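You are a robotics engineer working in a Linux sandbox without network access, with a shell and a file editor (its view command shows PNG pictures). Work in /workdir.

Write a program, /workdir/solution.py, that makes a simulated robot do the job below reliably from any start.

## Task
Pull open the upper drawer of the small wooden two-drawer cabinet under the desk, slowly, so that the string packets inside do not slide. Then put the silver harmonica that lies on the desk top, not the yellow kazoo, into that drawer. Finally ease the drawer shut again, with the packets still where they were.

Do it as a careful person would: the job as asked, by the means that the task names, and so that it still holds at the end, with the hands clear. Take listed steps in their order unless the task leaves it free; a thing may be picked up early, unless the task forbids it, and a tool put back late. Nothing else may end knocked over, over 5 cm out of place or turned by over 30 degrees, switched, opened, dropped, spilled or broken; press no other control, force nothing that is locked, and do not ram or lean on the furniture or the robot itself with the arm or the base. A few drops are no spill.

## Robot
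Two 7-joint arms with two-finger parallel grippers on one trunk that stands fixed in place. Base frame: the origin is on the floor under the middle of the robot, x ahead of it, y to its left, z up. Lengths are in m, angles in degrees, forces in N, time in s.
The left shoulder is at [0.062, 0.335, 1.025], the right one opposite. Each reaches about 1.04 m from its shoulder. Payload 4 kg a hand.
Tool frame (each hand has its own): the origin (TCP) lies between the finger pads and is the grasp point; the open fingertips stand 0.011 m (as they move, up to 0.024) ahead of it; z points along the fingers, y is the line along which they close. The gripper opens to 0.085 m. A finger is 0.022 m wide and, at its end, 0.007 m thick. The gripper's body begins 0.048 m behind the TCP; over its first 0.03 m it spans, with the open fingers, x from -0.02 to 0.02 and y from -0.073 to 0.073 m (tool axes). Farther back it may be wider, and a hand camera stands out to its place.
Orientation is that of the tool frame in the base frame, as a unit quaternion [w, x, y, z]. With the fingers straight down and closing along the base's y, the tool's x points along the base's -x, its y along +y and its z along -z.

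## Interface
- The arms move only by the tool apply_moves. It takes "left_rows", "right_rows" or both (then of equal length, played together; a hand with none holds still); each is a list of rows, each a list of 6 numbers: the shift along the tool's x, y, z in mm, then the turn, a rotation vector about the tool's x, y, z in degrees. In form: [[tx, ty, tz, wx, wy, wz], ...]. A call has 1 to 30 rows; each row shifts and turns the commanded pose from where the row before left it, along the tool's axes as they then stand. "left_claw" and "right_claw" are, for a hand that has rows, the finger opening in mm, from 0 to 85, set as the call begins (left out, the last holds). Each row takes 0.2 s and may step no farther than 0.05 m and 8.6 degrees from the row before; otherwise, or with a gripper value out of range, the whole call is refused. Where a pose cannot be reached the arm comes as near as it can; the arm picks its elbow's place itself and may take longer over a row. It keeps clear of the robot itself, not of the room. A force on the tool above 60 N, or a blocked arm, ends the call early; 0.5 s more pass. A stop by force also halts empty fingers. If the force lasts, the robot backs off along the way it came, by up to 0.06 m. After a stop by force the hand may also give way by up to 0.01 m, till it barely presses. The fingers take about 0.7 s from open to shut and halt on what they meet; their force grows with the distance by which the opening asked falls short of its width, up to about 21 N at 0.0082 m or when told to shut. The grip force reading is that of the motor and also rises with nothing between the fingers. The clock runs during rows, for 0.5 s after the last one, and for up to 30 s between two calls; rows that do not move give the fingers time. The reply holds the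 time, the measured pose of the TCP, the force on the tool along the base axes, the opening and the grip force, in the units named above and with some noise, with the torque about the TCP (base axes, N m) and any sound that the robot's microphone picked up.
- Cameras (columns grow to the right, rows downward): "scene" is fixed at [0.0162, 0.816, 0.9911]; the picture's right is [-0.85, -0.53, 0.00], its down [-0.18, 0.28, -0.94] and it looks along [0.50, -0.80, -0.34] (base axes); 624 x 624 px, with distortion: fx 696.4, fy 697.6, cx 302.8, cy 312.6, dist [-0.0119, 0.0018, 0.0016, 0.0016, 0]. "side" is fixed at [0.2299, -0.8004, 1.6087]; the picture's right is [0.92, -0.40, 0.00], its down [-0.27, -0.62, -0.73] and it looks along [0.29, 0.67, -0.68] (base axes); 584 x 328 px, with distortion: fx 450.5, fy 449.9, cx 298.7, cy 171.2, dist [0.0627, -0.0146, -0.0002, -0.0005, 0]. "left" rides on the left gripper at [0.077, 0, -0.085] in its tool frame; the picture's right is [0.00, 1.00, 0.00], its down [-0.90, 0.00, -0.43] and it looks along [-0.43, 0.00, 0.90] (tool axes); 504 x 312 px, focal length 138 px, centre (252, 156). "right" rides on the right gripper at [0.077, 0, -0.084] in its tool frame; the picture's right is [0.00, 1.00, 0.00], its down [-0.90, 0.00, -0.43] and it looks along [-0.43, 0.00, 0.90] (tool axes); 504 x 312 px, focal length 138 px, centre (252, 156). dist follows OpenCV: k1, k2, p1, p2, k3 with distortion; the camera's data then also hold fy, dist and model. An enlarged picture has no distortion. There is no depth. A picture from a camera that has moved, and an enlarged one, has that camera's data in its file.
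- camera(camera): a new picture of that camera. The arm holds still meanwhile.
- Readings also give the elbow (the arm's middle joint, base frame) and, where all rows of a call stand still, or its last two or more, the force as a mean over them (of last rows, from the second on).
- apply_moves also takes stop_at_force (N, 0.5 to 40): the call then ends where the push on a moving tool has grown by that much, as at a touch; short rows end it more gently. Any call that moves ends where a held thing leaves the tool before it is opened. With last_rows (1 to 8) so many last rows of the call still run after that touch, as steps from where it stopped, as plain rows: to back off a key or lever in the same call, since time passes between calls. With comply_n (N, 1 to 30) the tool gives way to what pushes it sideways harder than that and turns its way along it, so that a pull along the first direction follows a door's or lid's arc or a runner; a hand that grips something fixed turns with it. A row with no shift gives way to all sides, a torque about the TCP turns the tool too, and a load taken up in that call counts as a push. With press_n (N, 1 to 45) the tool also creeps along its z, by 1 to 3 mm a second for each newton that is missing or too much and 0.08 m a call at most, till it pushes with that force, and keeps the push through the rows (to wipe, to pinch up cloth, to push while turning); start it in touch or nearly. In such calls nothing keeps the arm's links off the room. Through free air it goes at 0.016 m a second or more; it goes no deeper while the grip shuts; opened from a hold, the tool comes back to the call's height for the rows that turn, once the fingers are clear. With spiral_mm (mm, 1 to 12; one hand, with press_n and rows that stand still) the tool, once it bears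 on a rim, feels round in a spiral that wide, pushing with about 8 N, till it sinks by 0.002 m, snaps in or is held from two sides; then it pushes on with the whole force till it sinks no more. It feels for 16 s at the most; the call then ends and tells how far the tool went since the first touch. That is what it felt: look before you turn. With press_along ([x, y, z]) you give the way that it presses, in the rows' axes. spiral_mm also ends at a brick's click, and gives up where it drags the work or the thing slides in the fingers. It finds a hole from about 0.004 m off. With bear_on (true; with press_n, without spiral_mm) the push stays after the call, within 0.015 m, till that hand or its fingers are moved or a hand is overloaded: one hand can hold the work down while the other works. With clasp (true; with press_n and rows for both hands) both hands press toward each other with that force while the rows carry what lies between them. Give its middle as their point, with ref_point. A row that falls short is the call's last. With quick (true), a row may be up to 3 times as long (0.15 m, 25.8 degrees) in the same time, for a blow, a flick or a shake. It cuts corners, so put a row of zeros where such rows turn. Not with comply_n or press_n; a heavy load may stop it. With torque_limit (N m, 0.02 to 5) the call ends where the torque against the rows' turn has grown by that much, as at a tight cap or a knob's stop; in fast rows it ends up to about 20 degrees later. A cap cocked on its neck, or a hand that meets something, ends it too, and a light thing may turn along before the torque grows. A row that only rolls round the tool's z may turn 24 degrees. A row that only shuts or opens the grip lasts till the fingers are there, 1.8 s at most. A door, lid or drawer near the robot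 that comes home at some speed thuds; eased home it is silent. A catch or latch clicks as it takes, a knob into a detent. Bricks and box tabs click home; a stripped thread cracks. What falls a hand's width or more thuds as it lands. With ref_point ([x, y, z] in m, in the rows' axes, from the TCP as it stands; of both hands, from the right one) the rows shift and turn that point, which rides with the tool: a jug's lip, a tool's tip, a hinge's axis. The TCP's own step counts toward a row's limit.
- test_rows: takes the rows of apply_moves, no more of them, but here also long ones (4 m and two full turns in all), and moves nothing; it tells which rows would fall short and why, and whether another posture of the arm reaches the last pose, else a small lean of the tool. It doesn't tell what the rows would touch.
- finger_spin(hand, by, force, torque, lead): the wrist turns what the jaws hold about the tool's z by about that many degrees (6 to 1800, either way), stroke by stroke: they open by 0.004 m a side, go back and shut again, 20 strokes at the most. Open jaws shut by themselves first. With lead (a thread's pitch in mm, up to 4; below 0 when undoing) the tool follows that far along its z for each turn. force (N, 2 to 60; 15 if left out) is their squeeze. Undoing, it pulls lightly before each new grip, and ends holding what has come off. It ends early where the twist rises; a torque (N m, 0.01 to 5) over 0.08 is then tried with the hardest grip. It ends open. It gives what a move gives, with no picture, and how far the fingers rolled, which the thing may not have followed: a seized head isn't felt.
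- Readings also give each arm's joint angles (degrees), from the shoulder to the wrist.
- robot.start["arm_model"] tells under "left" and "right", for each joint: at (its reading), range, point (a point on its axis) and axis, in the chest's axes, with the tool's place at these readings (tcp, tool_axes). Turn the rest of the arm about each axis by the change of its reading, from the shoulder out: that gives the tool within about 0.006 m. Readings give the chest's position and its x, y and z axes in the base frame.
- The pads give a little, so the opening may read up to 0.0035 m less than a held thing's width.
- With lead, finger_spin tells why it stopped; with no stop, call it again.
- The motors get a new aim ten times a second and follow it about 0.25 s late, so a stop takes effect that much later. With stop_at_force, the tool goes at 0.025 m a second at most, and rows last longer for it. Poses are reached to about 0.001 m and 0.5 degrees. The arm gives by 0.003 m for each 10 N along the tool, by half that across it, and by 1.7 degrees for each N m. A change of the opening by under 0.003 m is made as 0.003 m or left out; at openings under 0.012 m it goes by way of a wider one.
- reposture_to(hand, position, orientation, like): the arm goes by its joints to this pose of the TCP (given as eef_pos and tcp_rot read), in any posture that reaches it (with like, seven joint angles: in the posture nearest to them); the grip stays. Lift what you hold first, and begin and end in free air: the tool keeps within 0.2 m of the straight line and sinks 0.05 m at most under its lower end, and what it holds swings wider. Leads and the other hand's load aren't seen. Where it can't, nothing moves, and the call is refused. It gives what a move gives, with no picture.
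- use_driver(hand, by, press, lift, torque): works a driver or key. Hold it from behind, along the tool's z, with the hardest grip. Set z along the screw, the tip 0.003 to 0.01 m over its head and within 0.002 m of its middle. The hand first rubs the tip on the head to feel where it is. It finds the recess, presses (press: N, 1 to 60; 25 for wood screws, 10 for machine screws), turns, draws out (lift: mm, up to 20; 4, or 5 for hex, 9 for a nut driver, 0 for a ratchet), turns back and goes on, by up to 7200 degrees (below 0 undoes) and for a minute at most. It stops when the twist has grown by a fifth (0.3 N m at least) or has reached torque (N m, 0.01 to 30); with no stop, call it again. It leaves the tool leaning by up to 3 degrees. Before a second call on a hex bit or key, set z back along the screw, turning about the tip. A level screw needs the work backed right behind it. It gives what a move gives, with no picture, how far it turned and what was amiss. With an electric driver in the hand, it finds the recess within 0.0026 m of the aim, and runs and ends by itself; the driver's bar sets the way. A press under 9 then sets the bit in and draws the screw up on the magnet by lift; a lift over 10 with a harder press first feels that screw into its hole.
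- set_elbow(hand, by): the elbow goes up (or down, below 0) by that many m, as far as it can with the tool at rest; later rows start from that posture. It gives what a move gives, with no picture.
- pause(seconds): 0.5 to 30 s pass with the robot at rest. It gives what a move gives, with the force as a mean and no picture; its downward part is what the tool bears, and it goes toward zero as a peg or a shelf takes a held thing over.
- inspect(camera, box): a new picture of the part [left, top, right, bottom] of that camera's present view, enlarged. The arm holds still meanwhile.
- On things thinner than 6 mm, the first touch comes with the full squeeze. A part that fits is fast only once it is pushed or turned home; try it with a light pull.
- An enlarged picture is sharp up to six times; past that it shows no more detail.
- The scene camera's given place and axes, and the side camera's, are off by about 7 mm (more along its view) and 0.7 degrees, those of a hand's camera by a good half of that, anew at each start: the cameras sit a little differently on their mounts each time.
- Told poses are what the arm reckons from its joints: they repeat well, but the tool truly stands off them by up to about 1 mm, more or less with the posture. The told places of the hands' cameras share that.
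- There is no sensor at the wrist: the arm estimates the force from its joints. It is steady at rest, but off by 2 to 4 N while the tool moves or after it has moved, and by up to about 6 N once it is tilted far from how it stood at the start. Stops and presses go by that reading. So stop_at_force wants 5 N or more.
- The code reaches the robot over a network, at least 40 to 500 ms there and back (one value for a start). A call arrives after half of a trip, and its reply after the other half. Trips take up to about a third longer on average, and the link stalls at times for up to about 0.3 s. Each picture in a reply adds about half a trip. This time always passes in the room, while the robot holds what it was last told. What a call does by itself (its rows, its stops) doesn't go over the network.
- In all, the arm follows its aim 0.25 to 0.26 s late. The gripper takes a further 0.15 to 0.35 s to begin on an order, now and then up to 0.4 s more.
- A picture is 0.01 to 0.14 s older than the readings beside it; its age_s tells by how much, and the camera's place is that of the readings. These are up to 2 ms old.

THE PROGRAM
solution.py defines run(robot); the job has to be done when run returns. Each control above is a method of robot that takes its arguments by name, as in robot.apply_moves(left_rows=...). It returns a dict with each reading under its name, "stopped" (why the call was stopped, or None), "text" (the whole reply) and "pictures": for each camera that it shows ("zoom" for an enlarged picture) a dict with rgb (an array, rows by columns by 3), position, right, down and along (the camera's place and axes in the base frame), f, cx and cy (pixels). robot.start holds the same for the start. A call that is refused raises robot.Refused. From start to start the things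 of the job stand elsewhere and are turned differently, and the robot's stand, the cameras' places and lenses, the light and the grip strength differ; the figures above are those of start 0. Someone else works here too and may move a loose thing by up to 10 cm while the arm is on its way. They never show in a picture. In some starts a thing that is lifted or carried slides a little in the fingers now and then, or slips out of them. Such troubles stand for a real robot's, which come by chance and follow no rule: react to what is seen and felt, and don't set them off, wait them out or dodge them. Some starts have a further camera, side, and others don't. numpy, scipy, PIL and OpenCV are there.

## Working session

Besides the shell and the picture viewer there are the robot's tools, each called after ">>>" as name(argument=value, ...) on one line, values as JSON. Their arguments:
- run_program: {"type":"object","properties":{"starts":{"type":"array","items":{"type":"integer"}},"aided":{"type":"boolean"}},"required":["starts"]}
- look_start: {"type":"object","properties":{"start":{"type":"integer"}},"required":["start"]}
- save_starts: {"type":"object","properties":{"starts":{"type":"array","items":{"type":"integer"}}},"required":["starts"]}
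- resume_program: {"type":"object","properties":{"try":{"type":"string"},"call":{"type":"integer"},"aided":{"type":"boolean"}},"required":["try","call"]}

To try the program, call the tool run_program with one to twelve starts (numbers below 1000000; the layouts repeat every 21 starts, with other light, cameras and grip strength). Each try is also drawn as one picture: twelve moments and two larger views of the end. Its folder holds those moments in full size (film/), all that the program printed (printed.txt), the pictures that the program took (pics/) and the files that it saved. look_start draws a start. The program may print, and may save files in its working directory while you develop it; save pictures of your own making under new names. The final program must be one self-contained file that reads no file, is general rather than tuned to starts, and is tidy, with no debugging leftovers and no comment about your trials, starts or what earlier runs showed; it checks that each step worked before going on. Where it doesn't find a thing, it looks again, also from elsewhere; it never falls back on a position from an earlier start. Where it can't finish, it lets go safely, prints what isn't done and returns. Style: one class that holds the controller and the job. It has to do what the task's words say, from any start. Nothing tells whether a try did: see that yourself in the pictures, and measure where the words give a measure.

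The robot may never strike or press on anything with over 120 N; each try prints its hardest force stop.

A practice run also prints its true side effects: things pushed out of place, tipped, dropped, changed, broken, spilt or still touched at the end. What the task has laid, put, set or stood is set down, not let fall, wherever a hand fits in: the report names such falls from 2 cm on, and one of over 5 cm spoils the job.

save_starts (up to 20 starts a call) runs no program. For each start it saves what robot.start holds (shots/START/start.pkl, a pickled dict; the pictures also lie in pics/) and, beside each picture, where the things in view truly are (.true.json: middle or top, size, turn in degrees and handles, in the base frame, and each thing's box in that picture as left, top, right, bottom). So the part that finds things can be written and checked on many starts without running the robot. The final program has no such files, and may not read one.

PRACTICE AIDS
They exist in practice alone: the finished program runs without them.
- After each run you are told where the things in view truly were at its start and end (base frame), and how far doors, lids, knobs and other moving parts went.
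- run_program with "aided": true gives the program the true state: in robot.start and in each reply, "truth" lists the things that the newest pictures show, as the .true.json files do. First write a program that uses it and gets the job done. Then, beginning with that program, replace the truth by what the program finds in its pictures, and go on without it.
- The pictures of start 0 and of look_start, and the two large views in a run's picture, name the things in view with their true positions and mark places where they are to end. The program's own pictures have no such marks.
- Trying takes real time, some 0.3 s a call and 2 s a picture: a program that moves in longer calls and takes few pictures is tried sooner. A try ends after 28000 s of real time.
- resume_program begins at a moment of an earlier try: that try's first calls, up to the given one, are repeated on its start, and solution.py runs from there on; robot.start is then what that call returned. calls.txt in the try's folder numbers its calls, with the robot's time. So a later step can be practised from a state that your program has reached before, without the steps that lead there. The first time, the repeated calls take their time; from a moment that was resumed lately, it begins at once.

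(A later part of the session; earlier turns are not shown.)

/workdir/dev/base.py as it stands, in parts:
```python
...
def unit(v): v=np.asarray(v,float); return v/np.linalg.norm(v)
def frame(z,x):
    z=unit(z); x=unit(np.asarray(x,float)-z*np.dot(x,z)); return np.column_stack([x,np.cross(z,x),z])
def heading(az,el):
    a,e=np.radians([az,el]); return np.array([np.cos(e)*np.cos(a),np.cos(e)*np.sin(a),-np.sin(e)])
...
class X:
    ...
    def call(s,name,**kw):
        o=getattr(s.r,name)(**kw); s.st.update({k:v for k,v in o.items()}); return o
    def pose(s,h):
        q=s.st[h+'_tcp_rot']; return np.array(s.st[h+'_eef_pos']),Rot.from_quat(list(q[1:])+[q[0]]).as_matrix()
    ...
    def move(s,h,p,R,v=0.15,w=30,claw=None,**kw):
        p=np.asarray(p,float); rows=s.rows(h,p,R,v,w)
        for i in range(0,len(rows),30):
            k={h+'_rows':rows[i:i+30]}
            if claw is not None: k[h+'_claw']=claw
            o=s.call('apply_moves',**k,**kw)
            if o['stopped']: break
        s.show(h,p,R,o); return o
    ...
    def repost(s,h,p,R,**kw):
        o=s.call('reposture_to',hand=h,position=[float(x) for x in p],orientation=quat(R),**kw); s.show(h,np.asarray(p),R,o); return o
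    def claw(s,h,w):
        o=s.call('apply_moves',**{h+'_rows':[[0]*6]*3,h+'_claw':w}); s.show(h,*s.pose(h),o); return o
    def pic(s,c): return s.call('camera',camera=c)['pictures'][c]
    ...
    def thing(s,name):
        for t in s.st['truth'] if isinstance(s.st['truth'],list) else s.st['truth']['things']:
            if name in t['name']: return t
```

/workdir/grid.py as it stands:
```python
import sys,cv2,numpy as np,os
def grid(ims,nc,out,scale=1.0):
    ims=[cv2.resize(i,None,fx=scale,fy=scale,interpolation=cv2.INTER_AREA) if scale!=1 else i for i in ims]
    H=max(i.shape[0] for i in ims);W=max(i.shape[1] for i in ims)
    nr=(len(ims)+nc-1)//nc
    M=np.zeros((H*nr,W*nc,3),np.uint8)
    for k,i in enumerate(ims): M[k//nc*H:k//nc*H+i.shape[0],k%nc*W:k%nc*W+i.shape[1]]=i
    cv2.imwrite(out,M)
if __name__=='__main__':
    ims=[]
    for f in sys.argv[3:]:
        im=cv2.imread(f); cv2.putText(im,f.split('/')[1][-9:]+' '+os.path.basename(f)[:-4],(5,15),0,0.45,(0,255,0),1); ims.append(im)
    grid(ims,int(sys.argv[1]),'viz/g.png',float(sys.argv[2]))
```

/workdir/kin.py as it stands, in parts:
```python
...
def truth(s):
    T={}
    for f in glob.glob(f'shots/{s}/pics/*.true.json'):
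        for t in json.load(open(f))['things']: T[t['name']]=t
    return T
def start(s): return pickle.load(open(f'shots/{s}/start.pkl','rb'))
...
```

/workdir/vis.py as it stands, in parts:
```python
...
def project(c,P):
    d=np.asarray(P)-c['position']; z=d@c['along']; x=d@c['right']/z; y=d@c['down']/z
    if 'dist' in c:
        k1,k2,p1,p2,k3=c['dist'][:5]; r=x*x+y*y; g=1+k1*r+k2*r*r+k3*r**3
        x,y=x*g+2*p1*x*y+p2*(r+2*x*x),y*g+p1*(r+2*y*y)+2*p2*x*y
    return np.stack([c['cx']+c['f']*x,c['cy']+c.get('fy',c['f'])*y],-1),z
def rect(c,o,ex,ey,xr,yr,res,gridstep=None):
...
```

>>> run_program(starts=[6], aided=true)

```text
start 6: the program ran to its end; ended at 56 s after 30 calls; force stops 0; side effects: none; picture: runs/005_start6/film.png
truly, at the start (base frame, m): top pedestal drawer middle [0.822, 0.286, 0.411], slid to 0.0 (shut 0.0, open 0.38); harmonica middle [0.948, 0.006, 0.709], turned -98.0 degrees
truly, at the end (base frame, m): top pedestal drawer middle [0.822, 0.286, 0.411], slid to 0.0 (shut 0.0, open 0.38); harmonica middle [0.867, 0.064, 0.709], turned -148.0 degrees; kazoo middle [0.986, -0.081, 0.711], turned -45.0 degrees; drawer lock thumb turn middle [0.819, 0.03, 0.495], turned to -0.0 degrees (shut 0.0, open 90.0)
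truly, parts that move: top pedestal drawer slides from 0 (shut) to 380 (open) mm: 0 at the start, 0 to 0 on the way, 0 at the end; drawer lock thumb turn turns from 0 (shut) to 90 (open) degrees: -0 at the start, -0 to -0 on the way, -0 at the end
b [0.3541, 0.0312, 1.0619] None []
t 37.5 left err [0.4 0.4 0.4] 0.22 F [-0.4, 1.4, 2.0] w 0.085 0.0 q [44.0, 91.5, 59.0, 25.4, -11.8, 53.2, -76.8] elb [0.3679, 0.0438, 1.008] None []
t 39.3 left err [0. 0. 0.] 0.00 F [0.3, 0.9, 2.6] w 0.0706 0.4 q [44.0, 91.5, 59.0, 25.4, -11.8, 53.1, -76.9] elb [0.3679, 0.0438, 1.008] None []
{'name': 'harmonica', 'centre': [0.856, 0.058, 0.709], 'size': [0.1, 0.027, 0.019], 'yaw': -98.0, 'tilt': 0, 'foot_top_z': [0.7, 0.719]}
t 41.1 left err [0. 0. 0.] 0.00 F [0.2, 1.2, 4.4] w 0.0558 1.2 q [44.0, 91.4, 59.0, 25.5, -11.9, 53.2, -76.9] elb [0.3679, 0.044, 1.0089] None []
{'name': 'harmonica', 'centre': [0.857, 0.061, 0.709], 'size': [0.1, 0.027, 0.019], 'yaw': -105.0, 'tilt': 0, 'foot_top_z': [0.7, 0.719]}
t 42.9 left err [0. 0. 0.] 0.00 F [-0.4, 1.1, 4.4] w 0.0406 1.3 q [44.0, 91.5, 59.0, 25.4, -11.8, 53.3, -77.1] elb [0.3681, 0.0441, 1.0081] None []
{'name': 'harmonica', 'centre': [0.858, 0.06, 0.709], 'size': [0.1, 0.027, 0.019], 'yaw': -123.0, 'tilt': 0, 'foot_top_z': [0.7, 0.719]}
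t 45.1 left err [0. 0. 0.] 0.00 F [-1.1, 1.5, 1.9] w 0.0273 33.5 q [43.8, 91.6, 59.0, 24.9, -11.8, 53.6, -77.2] elb [0.3691, 0.045, 1.007] None []
{'name': 'harmonica', 'centre': [0.861, 0.06, 0.71], 'size': [0.1, 0.027, 0.019], 'yaw': -148.0, 'tilt': 1, 'foot_top_z': [0.701, 0.72]}
t 47.9 left err [-0.1 -0.2  0.3] 0.20 F [-0.5, 0.8, 1.2] w 0.0273 33.8 q [43.4, 88.7, 58.4, 25.2, -11.4, 55.0, -74.5] elb [0.371, 0.0473, 1.029] None []
{'name': 'harmonica', 'centre': [0.866, 0.063, 0.744], 'size': [0.1, 0.027, 0.019], 'yaw': -148.0, 'tilt': 1, 'foot_top_z': [0.735, 0.754]}
zoom {'position': array([-1.2000e-03, -9.6610e-01,  1.2069e+00]), 'right': array([ 0.8541, -0.5201,  0.    ]), 'down': array([-0.1933, -0.3175, -0.9283]), 'along': array([ 0.4829,  0.7929, -0.3717]), 'f': 4381.6, 'cx': -307.6, 'cy': 377.6, 'age_s': 0.069, 'rgb': (624, 624, 3)}
t 52.4 left err [ 0.4 -0.6 15.8] 0.14 F [-0.5, 1.7, 1.0] w 0.0273 34.1 q [42.4, 92.2, 58.6, 22.3, -10.9, 54.6, -77.3] elb [0.3759, 0.053, 1.003] stopped in row 16 (left hand): the force on the tool changed by as much as was asked; the commanded pose now lies on the row's line, as far along as the tool got []
t 54.2 left err [0. 0. 0.] 0.00 F [-0.5, 2.1, 0.7] w 0.0499 0.0 q [42.7, 92.0, 58.5, 23.2, -10.9, 54.1, -77.2] elb [0.374, 0.0511, 1.005] None []
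t 55.8 left err [ 0.4  0.5 -0.8] 0.14 F [-0.8, 0.6, 0.0] w 0.0499 0.1 q [44.1, 84.8, 57.1, 27.9, -10.3, 55.2, -72.1] elb [0.3671, 0.044, 1.0579] None []
```

```bash
cd /workdir; grep -v -E "^(zoom)" runs/005_start6/printed.txt | sed 's/stopped in row/STOP/; s/(left hand).*got//' | cut -c1-170 | sed -n 5,14p; p=runs/005_start6/pics; python3 grid.py 3 0.9 $(ls $p/*left.png | sed -n '2p;4p;5p;7p;10p') runs/004_start6/pics/005_zoom.png; cp viz/g.png viz/g1.png;  python3 grid.py 2 0.7 runs/004_start6/pics/031_zoom.png $(ls $p/*zoom.png)
```

```text
t 17.8 left err [ 0.3 -0.4 10.1] 0.53 F [-0.2, 0.1, 2.1] w 0.0 24.1 q [14.3, 84.4, -18.5, 30.1, 18.6, 18.7, 1.8] elb [0.4671, 0.2318, 1.0679] STOP 9  []
t 18.9 left err [ 0.4 -0.1  0. ] 0.29 F [-0.1, 0.1, 5.8] w 0.0 23.7 q [14.2, 84.9, -19.4, 28.6, 18.5, 20.3, 3.2] elb [0.467, 0.2329, 1.0639] None []
t 22.6 left err [ 1.6 -1.9 -0.2] 0.42 F [1.9, 0.2, 5.9] w 0.0 23.7 q [12.4, 75.6, -13.6, 51.6, 18.4, 6.0, -2.2] elb [0.459, 0.248, 1.131] None []
{'name': 'harmonica', 'centre': [0.905, 0.029, 0.709], 'size': [0.1, 0.027, 0.019], 'yaw': -99.0, 'tilt': 0, 'foot_top_z': [0.7, 0.719]}
t 26.6 left err [ 0.6  0.1 -0.2] 0.33 F [1.0, -0.8, 7.4] w 0.0 24.7 q [12.0, 69.2, -9.2, 68.2, 16.7, -4.7, -4.0] elb [0.445, 0.2539, 1.175] None []
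{'name': 'harmonica', 'centre': [0.859, 0.056, 0.709], 'size': [0.1, 0.027, 0.019], 'yaw': -99.0, 'tilt': 0, 'foot_top_z': [0.7, 0.719]}
t 28.6 left err [-2.5  0.6 -5.5] 0.96 F [1.0, 1.9, 0.5] w 0.0 27.1 q [11.0, 61.6, -11.6, 69.1, 16.7, 3.5, -3.6] elb [0.4241, 0.265, 1.226] None []
{'name': 'harmonica', 'centre': [0.856, 0.057, 0.709], 'size': [0.1, 0.027, 0.019], 'yaw': -98.0, 'tilt': 0, 'foot_top_z': [0.7, 0.719]}
az 32.0
t 32.6 left err [ 0.3  0.2 -1.3] 0.18 F [-0.7, 0.8, 1.2] w 0.085 0.0 q [46.6, 84.2, 58.8, 31.6, -12.3, 53.9, -71.8] elb [0.3541, 0.0312, 1.0619] None []
```

View /workdir/viz/g1.png

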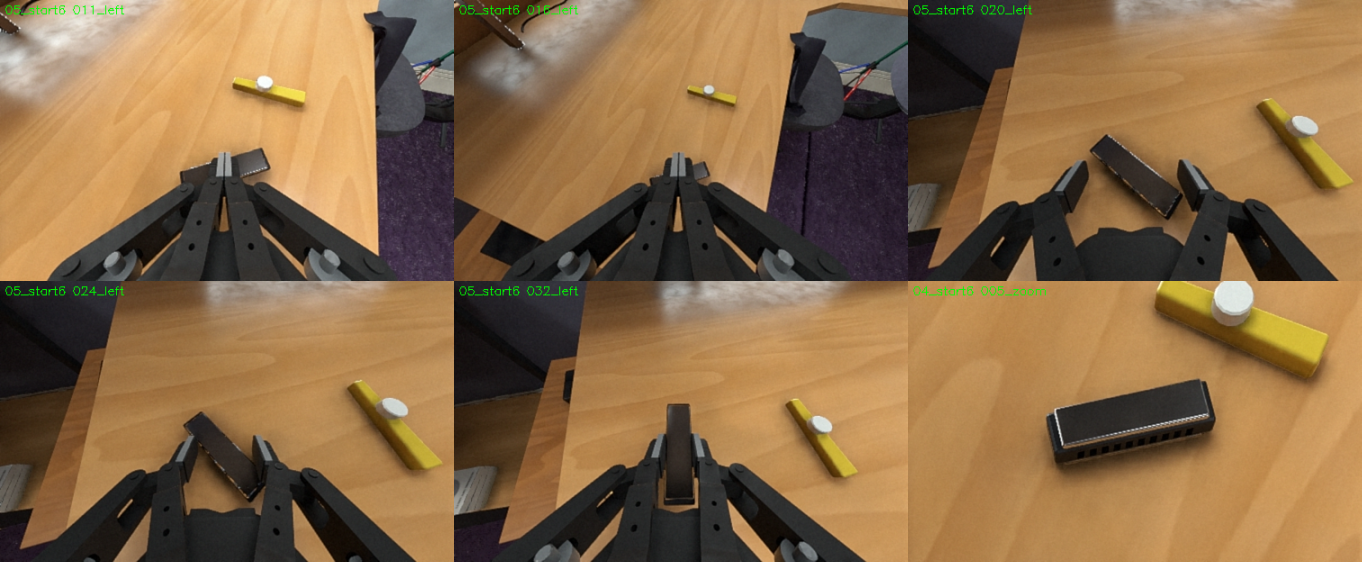

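>>> save_starts(starts=[40,41,42,43,44,45,46,47,48,49,50,51,52,53,54,55,56,57,58,59])

```text
shots/40: start.pkl, pics/000_scene.true.json, pics/000_right.true.json, pics/000_left.true.json, pics/000_side.true.json
shots/41: start.pkl, pics/000_scene.true.json, pics/000_right.true.json, pics/000_left.true.json, pics/000_side.true.json
shots/42: start.pkl, pics/000_scene.true.json, pics/000_right.true.json, pics/000_left.true.json, pics/000_side.true.json
shots/43: start.pkl, pics/000_scene.true.json, pics/000_right.true.json, pics/000_left.true.json, pics/000_side.true.json
shots/44: start.pkl, pics/000_scene.true.json, pics/000_right.true.json, pics/000_left.true.json, pics/000_side.true.json
shots/45: start.pkl, pics/000_scene.true.json, pics/000_right.true.json, pics/000_left.true.json, pics/000_side.true.json
shots/46: start.pkl, pics/000_scene.true.json, pics/000_right.true.json, pics/000_left.true.json, pics/000_side.true.json
shots/47: start.pkl, pics/000_scene.true.json, pics/000_right.true.json, pics/000_left.true.json, pics/000_side.true.json
shots/48: start.pkl, pics/000_scene.true.json, pics/000_right.true.json, pics/000_left.true.json, pics/000_side.true.json
shots/49: start.pkl, pics/000_scene.true.json, pics/000_right.true.json, pics/000_left.true.json, pics/000_side.true.json
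shots/50: start.pkl, pics/000_scene.true.json, pics/000_right.true.json, pics/000_left.true.json, pics/000_side.true.json
shots/51: start.pkl, pics/000_scene.true.json, pics/000_right.true.json, pics/000_left.true.json, pics/000_side.true.json
shots/52: start.pkl, pics/000_scene.true.json, pics/000_right.true.json, pics/000_left.true.json, pics/000_side.true.json
shots/53: start.pkl, pics/000_scene.true.json, pics/000_right.true.json, pics/000_left.true.json, pics/000_side.true.json
shots/54: start.pkl, pics/000_scene.true.json, pics/000_right.true.json, pics/000_left.true.json, pics/000_side.true.json
shots/55: start.pkl, pics/000_scene.true.json, pics/000_right.true.json, pics/000_left.true.json, pics/000_side.true.json
shots/56: start.pkl, pics/000_scene.true.json, pics/000_right.true.json, pics/000_left.true.json, pics/000_side.true.json
shots/57: start.pkl, pics/000_scene.true.json, pics/000_right.true.json, pics/000_left.true.json, pics/000_side.true.json
shots/58: start.pkl, pics/000_scene.true.json, pics/000_right.true.json, pics/000_left.true.json, pics/000_side.true.json
shots/59: start.pkl, pics/000_scene.true.json, pics/000_right.true.json, pics/000_left.true.json, pics/000_side.true.json
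```

>>> save_starts(starts=[60,61,62,63,64,65,66,67,68,69,70,71,72,73,74,75,76,77,78,79])

```text
shots/60: start.pkl, pics/000_scene.true.json, pics/000_right.true.json, pics/000_left.true.json, pics/000_side.true.json
shots/61: start.pkl, pics/000_scene.true.json, pics/000_right.true.json, pics/000_left.true.json, pics/000_side.true.json
shots/62: start.pkl, pics/000_scene.true.json, pics/000_right.true.json, pics/000_left.true.json, pics/000_side.true.json
shots/63: start.pkl, pics/000_scene.true.json, pics/000_right.true.json, pics/000_left.true.json, pics/000_side.true.json
shots/64: start.pkl, pics/000_scene.true.json, pics/000_right.true.json, pics/000_left.true.json, pics/000_side.true.json
shots/65: start.pkl, pics/000_scene.true.json, pics/000_right.true.json, pics/000_left.true.json, pics/000_side.true.json
shots/66: start.pkl, pics/000_scene.true.json, pics/000_right.true.json, pics/000_left.true.json, pics/000_side.true.json
shots/67: start.pkl, pics/000_scene.true.json, pics/000_right.true.json, pics/000_left.true.json, pics/000_side.true.json
shots/68: start.pkl, pics/000_scene.true.json, pics/000_right.true.json, pics/000_left.true.json, pics/000_side.true.json
shots/69: start.pkl, pics/000_scene.true.json, pics/000_right.true.json, pics/000_left.true.json, pics/000_side.true.json
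shots/70: start.pkl, pics/000_scene.true.json, pics/000_right.true.json, pics/000_left.true.json, pics/000_side.true.json
shots/71: start.pkl, pics/000_scene.true.json, pics/000_right.true.json, pics/000_left.true.json, pics/000_side.true.json
shots/72: start.pkl, pics/000_scene.true.json, pics/000_right.true.json, pics/000_left.true.json, pics/000_side.true.json
shots/73: start.pkl, pics/000_scene.true.json, pics/000_right.true.json, pics/000_left.true.json, pics/000_side.true.json
shots/74: start.pkl, pics/000_scene.true.json, pics/000_right.true.json, pics/000_left.true.json, pics/000_side.true.json
shots/75: start.pkl, pics/000_scene.true.json, pics/000_right.true.json, pics/000_left.true.json, pics/000_side.true.json
shots/76: start.pkl, pics/000_scene.true.json, pics/000_right.true.json, pics/000_left.true.json, pics/000_side.true.json
shots/77: start.pkl, pics/000_scene.true.json, pics/000_right.true.json, pics/000_left.true.json, pics/000_side.true.json
shots/78: start.pkl, pics/000_scene.true.json, pics/000_right.true.json, pics/000_left.true.json, pics/000_side.true.json
shots/79: start.pkl, pics/000_scene.true.json, pics/000_right.true.json, pics/000_left.true.json, pics/000_side.true.json
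```

```bash
cd /workdir; cat > t.py <<'E'
from kin import *
from vis import *; from grid import grid
ax=np.array([-1,-1,0])/2**.5; al=np.cross([0,0,1.],ax)
ims=[]
for z in(0.74,0.8):
  for s,cam in((0,'left'),(5,'left'),(5,'scene'),(7,'side')):
    d=start(s); T=truth(s); hd=np.array(T['top pedestal drawer']['handles'][0]); hd[2]=z
    im=rect(d['pictures'][cam],hd,al,-ax,(-0.9,0.1),(-0.5,0.4),0.003,0.1); cv2.putText(im,str(s),(30,40),0,0.7,(255,0,0),2); ims.append(im)
grid(ims,4,'viz/g.png')
import os
rows=[]
for s in sorted(int(x) for x in os.listdir('shots')):
    d=start(s); T=truth(s); hd=np.array(T['top pedestal drawer']['handles'][0])
    for h in('left','right'):
        c=d['pictures'][h]
        P=hd-ax*0.15-al*0.12; P[2]=0.538
        uv,_=project(c,P); u,v=uv.astype(int)
        g=cv2.cvtColor(c['rgb'],cv2.COLOR_RGB2GRAY).astype(np.float32)
        lap=np.abs(cv2.Laplacian(g,cv2.CV_32F))
        rows.append((s,h,np.median(c['rgb'][v-2:v+3,u-2:u+3].reshape(-1,3),0),np.median(c['rgb'][20:60,60:140].reshape(-1,3),0),np.percentile(lap,99)/g.mean(),np.std(g[285:305,235:270]-cv2.blur(g,(5,5))[285:305,235:270])))
L=[r for r in rows if r[1]=='left']
for name,key in(('bright',lambda r:r[2].sum()),('sharp',lambda r:r[4]),('noise',lambda r:r[5]),('cast',lambda r:r[3][2]/r[3][0])):
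    L.sort(key=key); print(name,[(r[0],round(float(key(r)),2)) for r in L[:6]+L[-6:]])
L.sort(key=lambda r:r[2].sum()); print([ (r[0],r[2].astype(int).tolist(),r[3].astype(int).tolist()) for r in L[:3]+L[-4:]])
E
python3 t.py
```

```text
bright [(71, 365.0), (39, 399.0), (4, 404.0), (43, 405.0), (12, 410.0), (45, 410.0), (53, 549.0), (22, 550.0), (42, 562.0), (14, 582.0), (2, 592.0), (1, 650.0)]
sharp [(15, 0.42), (16, 0.42), (11, 0.43), (57, 0.43), (65, 0.46), (29, 0.47), (63, 2.08), (52, 2.21), (22, 2.22), (10, 2.41), (39, 2.42), (53, 2.43)]
noise [(23, 0.59), (57, 0.6), (16, 0.6), (28, 0.62), (11, 0.64), (78, 0.65), (70, 2.12), (24, 2.13), (44, 2.15), (50, 2.19), (29, 2.31), (3, 9.04)]
cast [(44, 0.88), (65, 0.89), (74, 0.91), (13, 0.94), (35, 0.96), (8, 0.96), (79, 1.14), (73, 1.14), (59, 1.14), (64, 1.15), (2, 1.17), (19, 1.19)]
[(71, [174, 119, 72], [61, 44, 69]), (39, [188, 132, 79], [71, 53, 80]), (4, [189, 136, 79], [64, 50, 72]), (42, [255, 191, 116], [105, 75, 111]), (14, [255, 200, 127], [103, 77, 111]), (2, [255, 207, 130], [106, 84, 124]), (1, [255, 237, 158], [128, 95, 139])]
```

View /workdir/viz/g.png

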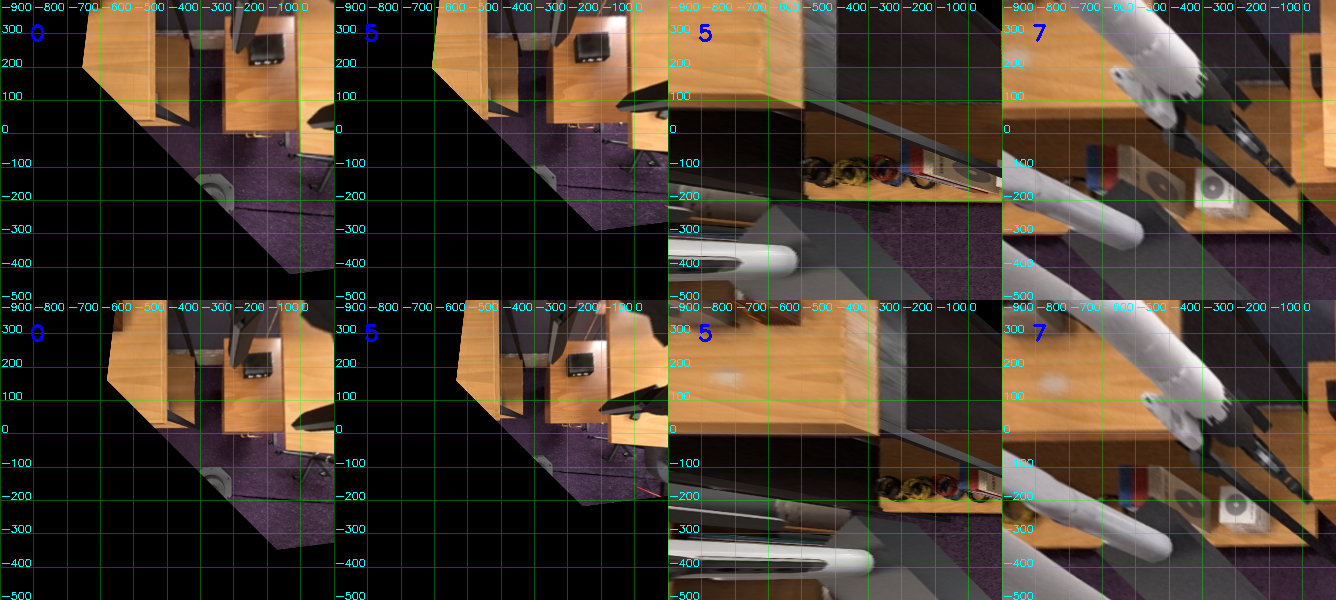

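```bash
cd /workdir; cat > t.py <<'E'
from kin import *
from vis import *
import time,os
from scipy import optimize, ndimage
UP=np.array([0,0,1.])
def wood(pic):
    rgb=cv2.GaussianBlur(pic['rgb'].astype(np.float32),(0,0),1.0)
    g,b=rgb[...,1],rgb[...,2]
    return np.clip((g-b)/(g+b+10)/0.15,-1,1)
def sample(pic,img,P):
    uv,z=project(pic,P); uv[z<0.02]=-9
    return ndimage.map_coordinates(img,[uv[...,1]-.5,uv[...,0]-.5],order=1,cval=0)
def shell(m,W=0.21,D=0.55,z0=0.045,z1=0.538,step=0.05):
    pts=[]
    xs=np.linspace(-W+.03,W-.03,8); ys=np.linspace(.03,D-.03,6); zs=np.linspace(z0+.04,z1-.04,6)
    for z in(z0-m,z1+m):
        pts+=[(x,-m,z) for x in xs]+[(sg*(W+m),y,z) for y in ys for sg in(-1,1)]
    pts+=[(sg*(W+m),-m,z) for z in zs for sg in(-1,1)]
    return np.array(pts)
def place(pts,x,y,a):
    c,s=np.cos(a),np.sin(a)  # a = heading into the cabinet
    return np.stack([x+s*pts[:,0]+c*pts[:,1],y-c*pts[:,0]+s*pts[:,1],pts[:,2]],-1)
def coarse(pics):
    res=0.0125; xs=np.arange(-0.5,1.9,res); ys=np.arange(-1.5,1.5,res); pad=56
    X,Y=np.meshgrid(xs,ys,indexing='ij')
    inner,outer=shell(-0.015),shell(0.015)
    Ws=[wood(p) for p in pics]
    maps={z:sum(sample(p,w,np.stack([X,Y,X*0+z],-1)) for p,w in zip(pics,Ws)) for z in set(inner[:,2])|set(outer[:,2])}
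    angs=np.radians(np.arange(-120,121,4)); S=[]
    for a in angs:
        sc=0
        for pts,sg in((inner,1),(outer,-0.8)):
            for x,y,z in place(pts,0,0,a):
                i,j=int(round(x/res))+pad,int(round(y/res))+pad
                sc=sc+sg*maps[z][i:i+len(xs)-2*pad,j:j+len(ys)-2*pad]
        S.append(sc/len(inner)/len(pics))
    S=np.array(S); pk=np.argwhere(S==ndimage.maximum_filter(S,size=(9,13,13)))
    pk=sorted(pk,key=lambda k:-S[tuple(k)])[:4]
    return [(xs[i+pad],ys[j+pad],angs[k],S[k,i,j]) for k,i,j in pk]
def fine(pics,x0):
    Ws=[wood(p) for p in pics]; x=np.array(x0[:3])
    for m in(0.012,0.005):
        i,o=shell(-m),shell(m)
        f=lambda v:-sum((sample(p,w,place(i,*v))-sample(p,w,place(o,*v))).mean() for p,w in zip(pics,Ws))/len(pics)
        r=optimize.minimize(f,x,method='Nelder-Mead',options=dict(initial_simplex=np.vstack([x,x+np.diag([m,m,m*4])]),xatol=3e-4,fatol=1e-3)); x=r.x
    return x,-r.fun
for s in range(0,80,1):
    d=start(s); T=truth(s); hd=np.array(T['top pedestal drawer']['handles'][0]); face=hd[:2]+0.031*np.array([.707,.707])
    pics=[d['pictures'][h] for h in('left','right')]
    t=time.time(); c=coarse(pics); x,f=fine(pics,c[0])
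    e=x[:2]-face; e=np.array([e@[.707,-.707],e@[.707,.707]])
    if s%8==0 or np.linalg.norm(e)>0.012: print(s,np.round(e*1000),'%.1f'%(np.degrees(x[2])-45),'%.2f'%f,[(round(np.degrees(k[2])),round(float(k[3]),2)) for k in c],'%.1fs'%(time.time()-t))
E
python3 t.py
```

```text
0 [-7. -4.] 0.4 0.47 [(48, 0.89), (-44, 0.78), (4, 0.46), (92, 0.44)] 0.4s
8 [-2. -5.] 0.5 0.59 [(44, 0.86), (-44, 0.84), (84, 0.49), (-8, 0.46)] 0.2s
15 [-8.  9.] 0.3 0.34 [(44, 0.73), (-44, 0.68), (48, 0.39), (112, 0.39)] 0.3s
16 [ -6. -11.] 0.2 0.46 [(44, 0.78), (-44, 0.67), (-8, 0.44), (-32, 0.4)] 0.3s
19 [-10. -10.] 0.0 0.47 [(44, 0.83), (-44, 0.69), (-48, 0.52), (-8, 0.47)] 0.3s
21 [  4. -18.] -1.2 0.47 [(44, 0.86), (-44, 0.71), (84, 0.5), (-8, 0.49)] 0.3s
24 [ 3. -2.] 0.4 0.46 [(44, 0.86), (-44, 0.78), (-44, 0.58), (0, 0.47)] 0.3s
32 [ 1. -7.] 0.5 0.51 [(44, 0.88), (-44, 0.69), (-48, 0.54), (120, 0.43)] 0.3s
40 [-12.  -0.] -0.1 0.58 [(44, 0.88), (-44, 0.78), (-48, 0.58), (56, 0.49)] 0.3s
48 [1. 2.] 0.9 0.45 [(44, 0.82), (-44, 0.67), (104, 0.42), (-4, 0.41)] 0.2s
56 [-1. -2.] 0.4 0.53 [(44, 0.92), (-44, 0.85), (116, 0.39), (-104, 0.39)] 0.2s
64 [-6. -6.] 0.3 0.46 [(44, 0.83), (-44, 0.69), (112, 0.44), (56, 0.37)] 0.2s
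68 [-14.   5.] 0.5 0.47 [(44, 0.85), (-44, 0.71), (-48, 0.51), (108, 0.47)] 0.2s
72 [ 3. -2.] 0.6 0.37 [(48, 0.71), (-44, 0.69), (112, 0.41), (48, 0.39)] 0.2s
73 [-15.  -1.] -0.0 0.38 [(44, 0.73), (-44, 0.62), (56, 0.46), (48, 0.44)] 0.3s
```

```bash
cd /workdir; cat dev/base.py > solution.py; cat >> solution.py <<'E'
import sys, json
def run(robot):
    out=sys.stdout; sys.stdout=open('log.txt','w')
    try: job(robot)
    finally: sys.stdout.close(); sys.stdout=out
def job(robot):
    s=X(robot); TR={}
    H=np.array(s.thing('drawer')['handles'][0]); ax=unit([-1,-1,0]); al=np.cross(UP,ax)
    face=H-ax*0.031; face[2]=0
    at=lambda r,d,z: face+al*r-ax*d+UP*z
    def G(az,e): return frame(heading(az,e),heading(az,e-90))
    SH=np.array([0.062,0.335,1.025]); h='left'
    stretch=lambda p,R: np.linalg.norm(p-0.3095*R[:,2]-SH)
    def keep(tag,p):
        TR[tag]=dict(pic=p,truth=s.st.get('truth'),pose=s.pose(h)); pickle.dump(TR,open('data.pkl','wb')); return p
    def zoom(c,pic,P):
        d=np.asarray(P)-pic['position']; z=d@pic['along']
        u=pic['cx']+pic['f']*(d@pic['right'])/z; v=pic['cy']+pic['f']*(d@pic['down'])/z
        hw=max(np.ptp(u)/2,np.ptp(v)/2*504/312,42); u0=np.clip((u.max()+u.min())/2,hw,504-hw); v0=np.clip((v.max()+v.min())/2,hw*.619,312-hw*.619)
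        return s.call('inspect',camera=c,box=[int(u0-hw),int(v0-hw*.619),int(u0+hw),int(v0+hw*.619)])['pictures']['zoom']
    front=[at(r,-0.03,z) for r in(-.25,.25) for z in(0,0.58)]
    for c in('left','right'): keep('front_'+c,zoom(c,robot.start['pictures'][c],front))
    p,R=s.pose('right'); s.move('right',[0.42,-0.38,1.0],R,v=0.2)
    T=0.34
    for psi in range(10,40,5):
        R=frame(heading(45,35),al); R=R@Rot.from_rotvec([0,np.radians(psi),0]).as_matrix()
        if max(stretch(H,R),stretch(H+ax*T,R))<0.705: break
    RH=R; print('psi',psi,stretch(H,R),stretch(H+ax*T,R),R[:,2])
    def take(tr,first):
        bar=H+ax*tr; p=bar-RH[:,2]*0.006
        o=max(0.17,tr+0.06)
        if first: s.repost(h,H+ax*o+UP*0.41,RH,like=[20,50,0,110,0,-40,90])
        else: s.move(h,H+ax*o+UP*0.3,RH,v=0.2,w=40)
        s.move(h,H+ax*o+UP*0.13,RH,v=0.2,claw=30)
        s.move(h,p-RH[:,2]*0.07,RH)
        pic=keep('bar%d'%first,s.pic(h)); keep('barz%d'%first,zoom(h,pic,[bar+al*r+UP*z for r in(-.07,.07) for z in(-.03,.03)]))
        s.move(h,p-RH[:,2]*0.02+ax*0.006,RH,v=0.08)
        s.move(h,p+ax*0.006,RH,v=0.02,stop_at_force=6)
        if first:
            s.move(h,p-ax*0.02,RH,v=0.015,stop_at_force=6)
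            print('TOUCH',(s.pose(h)[0]-bar)@ax); p=s.pose(h)[0]+ax*0.003
        s.move(h,p,RH,v=0.02)
        s.claw(h,0)
    def slide(d,v=0.045,**kw):
        p,R=s.pose(h); n=int(np.ceil(abs(d)/v*np.pi/2/5.6))
        for k in range(n):
            p,R=s.pose(h); o=s.move(h,p+ax*d/n,R,v=v,**kw)
            if o['stopped']: break
    def leave(tr):
        s.claw(h,30); p,R=s.pose(h); s.move(h,p-R[:,2]*0.06,R,v=0.08)
        s.move(h,H+ax*max(0.17,tr+0.06)+UP*0.13,RH)
        s.move(h,H+ax*max(0.17,tr+0.06)+UP*0.3,RH,v=0.2)
    take(0,1); slide(T,comply_n=8); leave(T)
    s.move(h,at(-0.14,-0.24,0.76),G(-45,65),v=0.2,w=40,claw=85)
    pic=keep('drawer',s.pic(h)); keep('drawerz',zoom(h,pic,[at(r,d,0.378) for r in(-.19,.19) for d in(-T,0.05)]))
    s.move(h,at(-0.02,-0.12,0.92),G(-5,55),v=0.2,w=40)
    pic=keep('desk',s.pic(h)); t=s.thing('harmonica'); C=np.array(t['centre'])
    keep('deskz',zoom(h,pic,[C+[a,b,0] for a in(-.1,.1) for b in(-.1,.1)]))
    def plan(t):
        C=np.array(t['centre']); best=None
        for e in range(70,41,-2):
            for m in range(-36,37,2):
                for fl in(0,180):
                    az=(t['yaw']+m+fl+180)%360-180; R=G(az,e)
                    p=C-heading(az,0)*0.004; p[2]=0.7+0.003+0.0228*np.sin(np.radians(e))+0.011*np.cos(np.radians(e))
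                    if abs(az)>95 or stretch(p,R)>0.724 or stretch(p+UP*0.05,R)>0.728: continue
                    c=abs(m)/10+(70-e)/15
                    if best is None or c<best[0]: best=(c,p,R,az,e,m)
        return best
    for k in range(6):
        t=s.thing('harmonica'); print(t); C=np.array(t['centre']); b=plan(t)
        if b is None:
            v=C-SH; az=np.degrees(np.arctan2(v[1],v[0]))
            for e in range(60,29,-2):
                R=G(az,e); tip=R[:,2]*0.0235-R[:,0]*0.011; p=C+UP*0.01-tip
                if stretch(p+UP*0.02,R)<0.726: break
            print('drag e',e)
            s.move(h,p-R[:,2]*0.07+UP*0.02,R,v=0.2,w=40); keep('pre_drag%d'%k,s.pic(h))
            s.move(h,p+UP*0.012,R,claw=0); s.move(h,p-UP*0.01,R,v=0.02,stop_at_force=5)
            down=[float(x) for x in R.T@-UP]; p0=s.pose(h)[0]
            s.move(h,p0,R,press_n=7,press_along=down)
            g=at(0.14,0.0,C[2])-C; g=g*min(1,0.14/np.linalg.norm(g))
            s.move(h,p0+g,R,v=0.04,press_n=7,press_along=down)
            s.move(h,s.pose(h)[0]+UP*0.03,R,v=0.05)
            s.move(h,s.pose(h)[0]+UP*0.03-R[:,2]*0.06,R,claw=85); keep('post_drag%d'%k,s.pic(h)); continue
        _,p,R,az,e,m=b; print('grasp az,e,m',az,e,m)
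        s.move(h,p-R[:,2]*0.06+UP*0.025,R,v=0.2,w=40,claw=85)
        keep('pre%d'%k,s.pic(h)); t2=s.thing('harmonica')
        if np.linalg.norm(np.array(t2['centre'])-C)>0.004: print('MOVED',t2); continue
        s.move(h,p+UP*0.025,R); s.move(h,p,R,v=0.025,stop_at_force=6)
        keep('around%d'%k,s.pic(h)); print(s.thing('harmonica'))
        s.claw(h,0); s.move(h,p+UP*0.05,R,v=0.05)
        keep('held%d'%k,s.pic(h)); print(s.thing('harmonica'))
        if s.st[h+'_gripper_width']>0.02: break
        s.claw(h,85)
    z=p[2]+0.05; RP=G(-45,e); q=at(0.05,-T+0.128,z)
    for tag,(pp,RR) in enumerate(((at(0.08,-0.05,z),RP),(q,RP),(q*[1,1,0]+UP*0.55,RP),(q*[1,1,0]+UP*(p[2]-0.7+0.378+0.03),RP))):
        o=s.move(h,pp,RR,v=0.12,w=30); keep('carry%d'%tag,s.pic(h)); print(s.thing('harmonica'))
        if o['stopped']:
            s.call('pause',seconds=1); keep('lost',s.pic(h)); print(s.thing('harmonica')); return
    s.move(h,pp-UP*0.04,RP,v=0.02,stop_at_force=5); print('SET',s.pose(h)[0][2]-pp[2]+0.03)
    s.claw(h,45); s.move(h,q*[1,1,0]+UP*0.6,RP); keep('placed',s.pic(h)); print(s.thing('harmonica'))
    s.move(h,at(-0.14,-0.24,0.76),G(-45,65),v=0.2,w=40,claw=85)
    pic=keep('drawer2',s.pic(h)); keep('drawer2z',zoom(h,pic,[at(r,d,0.378) for r in(-.19,.19) for d in(-T,0.05)]))
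    take(T,0); slide(-T+0.02,comply_n=8); slide(-0.024,v=0.01,stop_at_force=12); print('SHUT',(s.pose(h)[0]-H)@ax)
    leave(0); keep('end',s.pic(h))
E
```

```text
(no output)
```

>>> run_program(starts=[1,2,19], aided=true)

```text
start 1: the program ran to its end; ended at 124 s after 65 calls; force stops 0; side effects: harmonica on the floor; harmonica was dropped, not set down; picture: runs/008_start1/film.png
truly, at the start (base frame, m): top pedestal drawer middle [0.892, 0.357, 0.411], slid to 0.0 (shut 0.0, open 0.38); harmonica middle [0.939, 0.17, 0.709], turned 153.0 degrees
truly, at the end (base frame, m): top pedestal drawer middle [0.892, 0.357, 0.411], slid to -0.0 (shut 0.0, open 0.38); harmonica middle [0.672, 0.042, 0.013], turned 73.0 degrees; drawer lock thumb turn middle [0.89, 0.101, 0.495], turned to -0.0 degrees (shut 0.0, open 90.0); kazoo middle [1.057, -0.01, 0.711], turned -45.0 degrees
truly, parts that move: top pedestal drawer slides from 0 (shut) to 380 (open) mm: 0 at the start, 0 to 168.6 on the way, -0 at the end; drawer lock thumb turn turns from 0 (shut) to 90 (open) degrees: -0 at the start, -0 to -0 on the way, -0 at the end; bottom pedestal drawer slides from 0 (shut) to 380 (open) mm: 0 at the start, 0 to 0 on the way, 0 at the end

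start 2: the program ran to its end; ended at 168 s after 77 calls; force stops 0; side effects: none; picture: runs/008_start2/film.png
truly, at the start (base frame, m): top pedestal drawer middle [0.857, 0.392, 0.411], slid to 0.0 (shut 0.0, open 0.38); harmonica middle [0.952, -0.052, 0.709], turned -33.0 degrees
truly, at the end (base frame, m): top pedestal drawer middle [0.618, 0.153, 0.411], slid to 0.3379 (shut 0.0, open 0.38); harmonica middle [0.615, 0.074, 0.387], turned -45.0 degrees; pedestal top top [0.644, 0.179, 0.378], turned -45.0 degrees; string packet middle [0.61, 0.257, 0.393], turned -45.0 degrees; string packet middle [0.702, 0.165, 0.393], turned -43.0 degrees; string packet middle [0.702, 0.349, 0.393], turned -47.0 degrees; string packet middle [0.794, 0.257, 0.393], turned -47.0 degrees; drawer lock thumb turn middle [0.615, -0.103, 0.495], turned to -0.0 degrees (shut 0.0, open 90.0); string packet middle [0.702, 0.165, 0.387], turned -44.0 degrees; string packet middle [0.61, 0.257, 0.387], turned -48.0 degrees; string packet middle [0.702, 0.165, 0.381], turned -49.0 degrees; string packet middle [0.61, 0.257, 0.381], turned -45.0 degrees
truly, parts that move: top pedestal drawer slides from 0 (shut) to 380 (open) mm: 0 at the start, 0 to 337.9 on the way, 337.9 at the end; drawer lock thumb turn turns from 0 (shut) to 90 (open) degrees: -0 at the start, -0 to -0 on the way, -0 at the end; bottom pedestal drawer slides from 0 (shut) to 380 (open) mm: 0 at the start, 0 to 0 on the way, 0 at the end

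start 19: the program ran to its end; ended at 179 s after 97 calls; force stops 0; side effects: none; picture: runs/008_start19/film.png
truly, at the start (base frame, m): top pedestal drawer middle [0.857, 0.251, 0.411], slid to 0.0 (shut 0.0, open 0.38); harmonica middle [0.842, 0.087, 0.709], turned 178.0 degrees
truly, at the end (base frame, m): top pedestal drawer middle [0.628, 0.022, 0.411], slid to 0.324 (shut 0.0, open 0.38); harmonica middle [0.615, -0.067, 0.387], turned 135.0 degrees; pedestal top top [0.654, 0.048, 0.378], turned -45.0 degrees; string packet middle [0.624, 0.129, 0.393], turned -45.0 degrees; string packet middle [0.716, 0.037, 0.393], turned -43.0 degrees; string packet middle [0.715, 0.221, 0.393], turned -47.0 degrees; string packet middle [0.807, 0.129, 0.393], turned -47.0 degrees; drawer lock thumb turn middle [0.625, -0.234, 0.495], turned to -0.0 degrees (shut 0.0, open 90.0); string packet middle [0.716, 0.037, 0.387], turned -44.0 degrees; string packet middle [0.624, 0.129, 0.387], turned -48.0 degrees; string packet middle [0.716, 0.037, 0.381], turned -49.0 degrees; string packet middle [0.624, 0.129, 0.381], turned -45.0 degrees; kazoo middle [1.022, -0.116, 0.711], turned -45.0 degrees
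truly, parts that move: top pedestal drawer slides from 0 (shut) to 380 (open) mm: 0 at the start, 0 to 336.5 on the way, 324 at the end; drawer lock thumb turn turns from 0 (shut) to 90 (open) degrees: -0 at the start, -0 to -0 on the way, -0 at the end; bottom pedestal drawer slides from 0 (shut) to 380 (open) mm: 0 at the start, 0 to 0 on the way, 0 at the end
```

```bash
ls /workdir/runs /workdir/runs/*start19
```

```text
/workdir/runs:
003_start0
004_start6
005_start6
008_start1
008_start19
008_start2

/workdir/runs/008_start19:
calls.txt
data.pkl
film
film.png
log.txt
pics
printed.txt
solution.py
```

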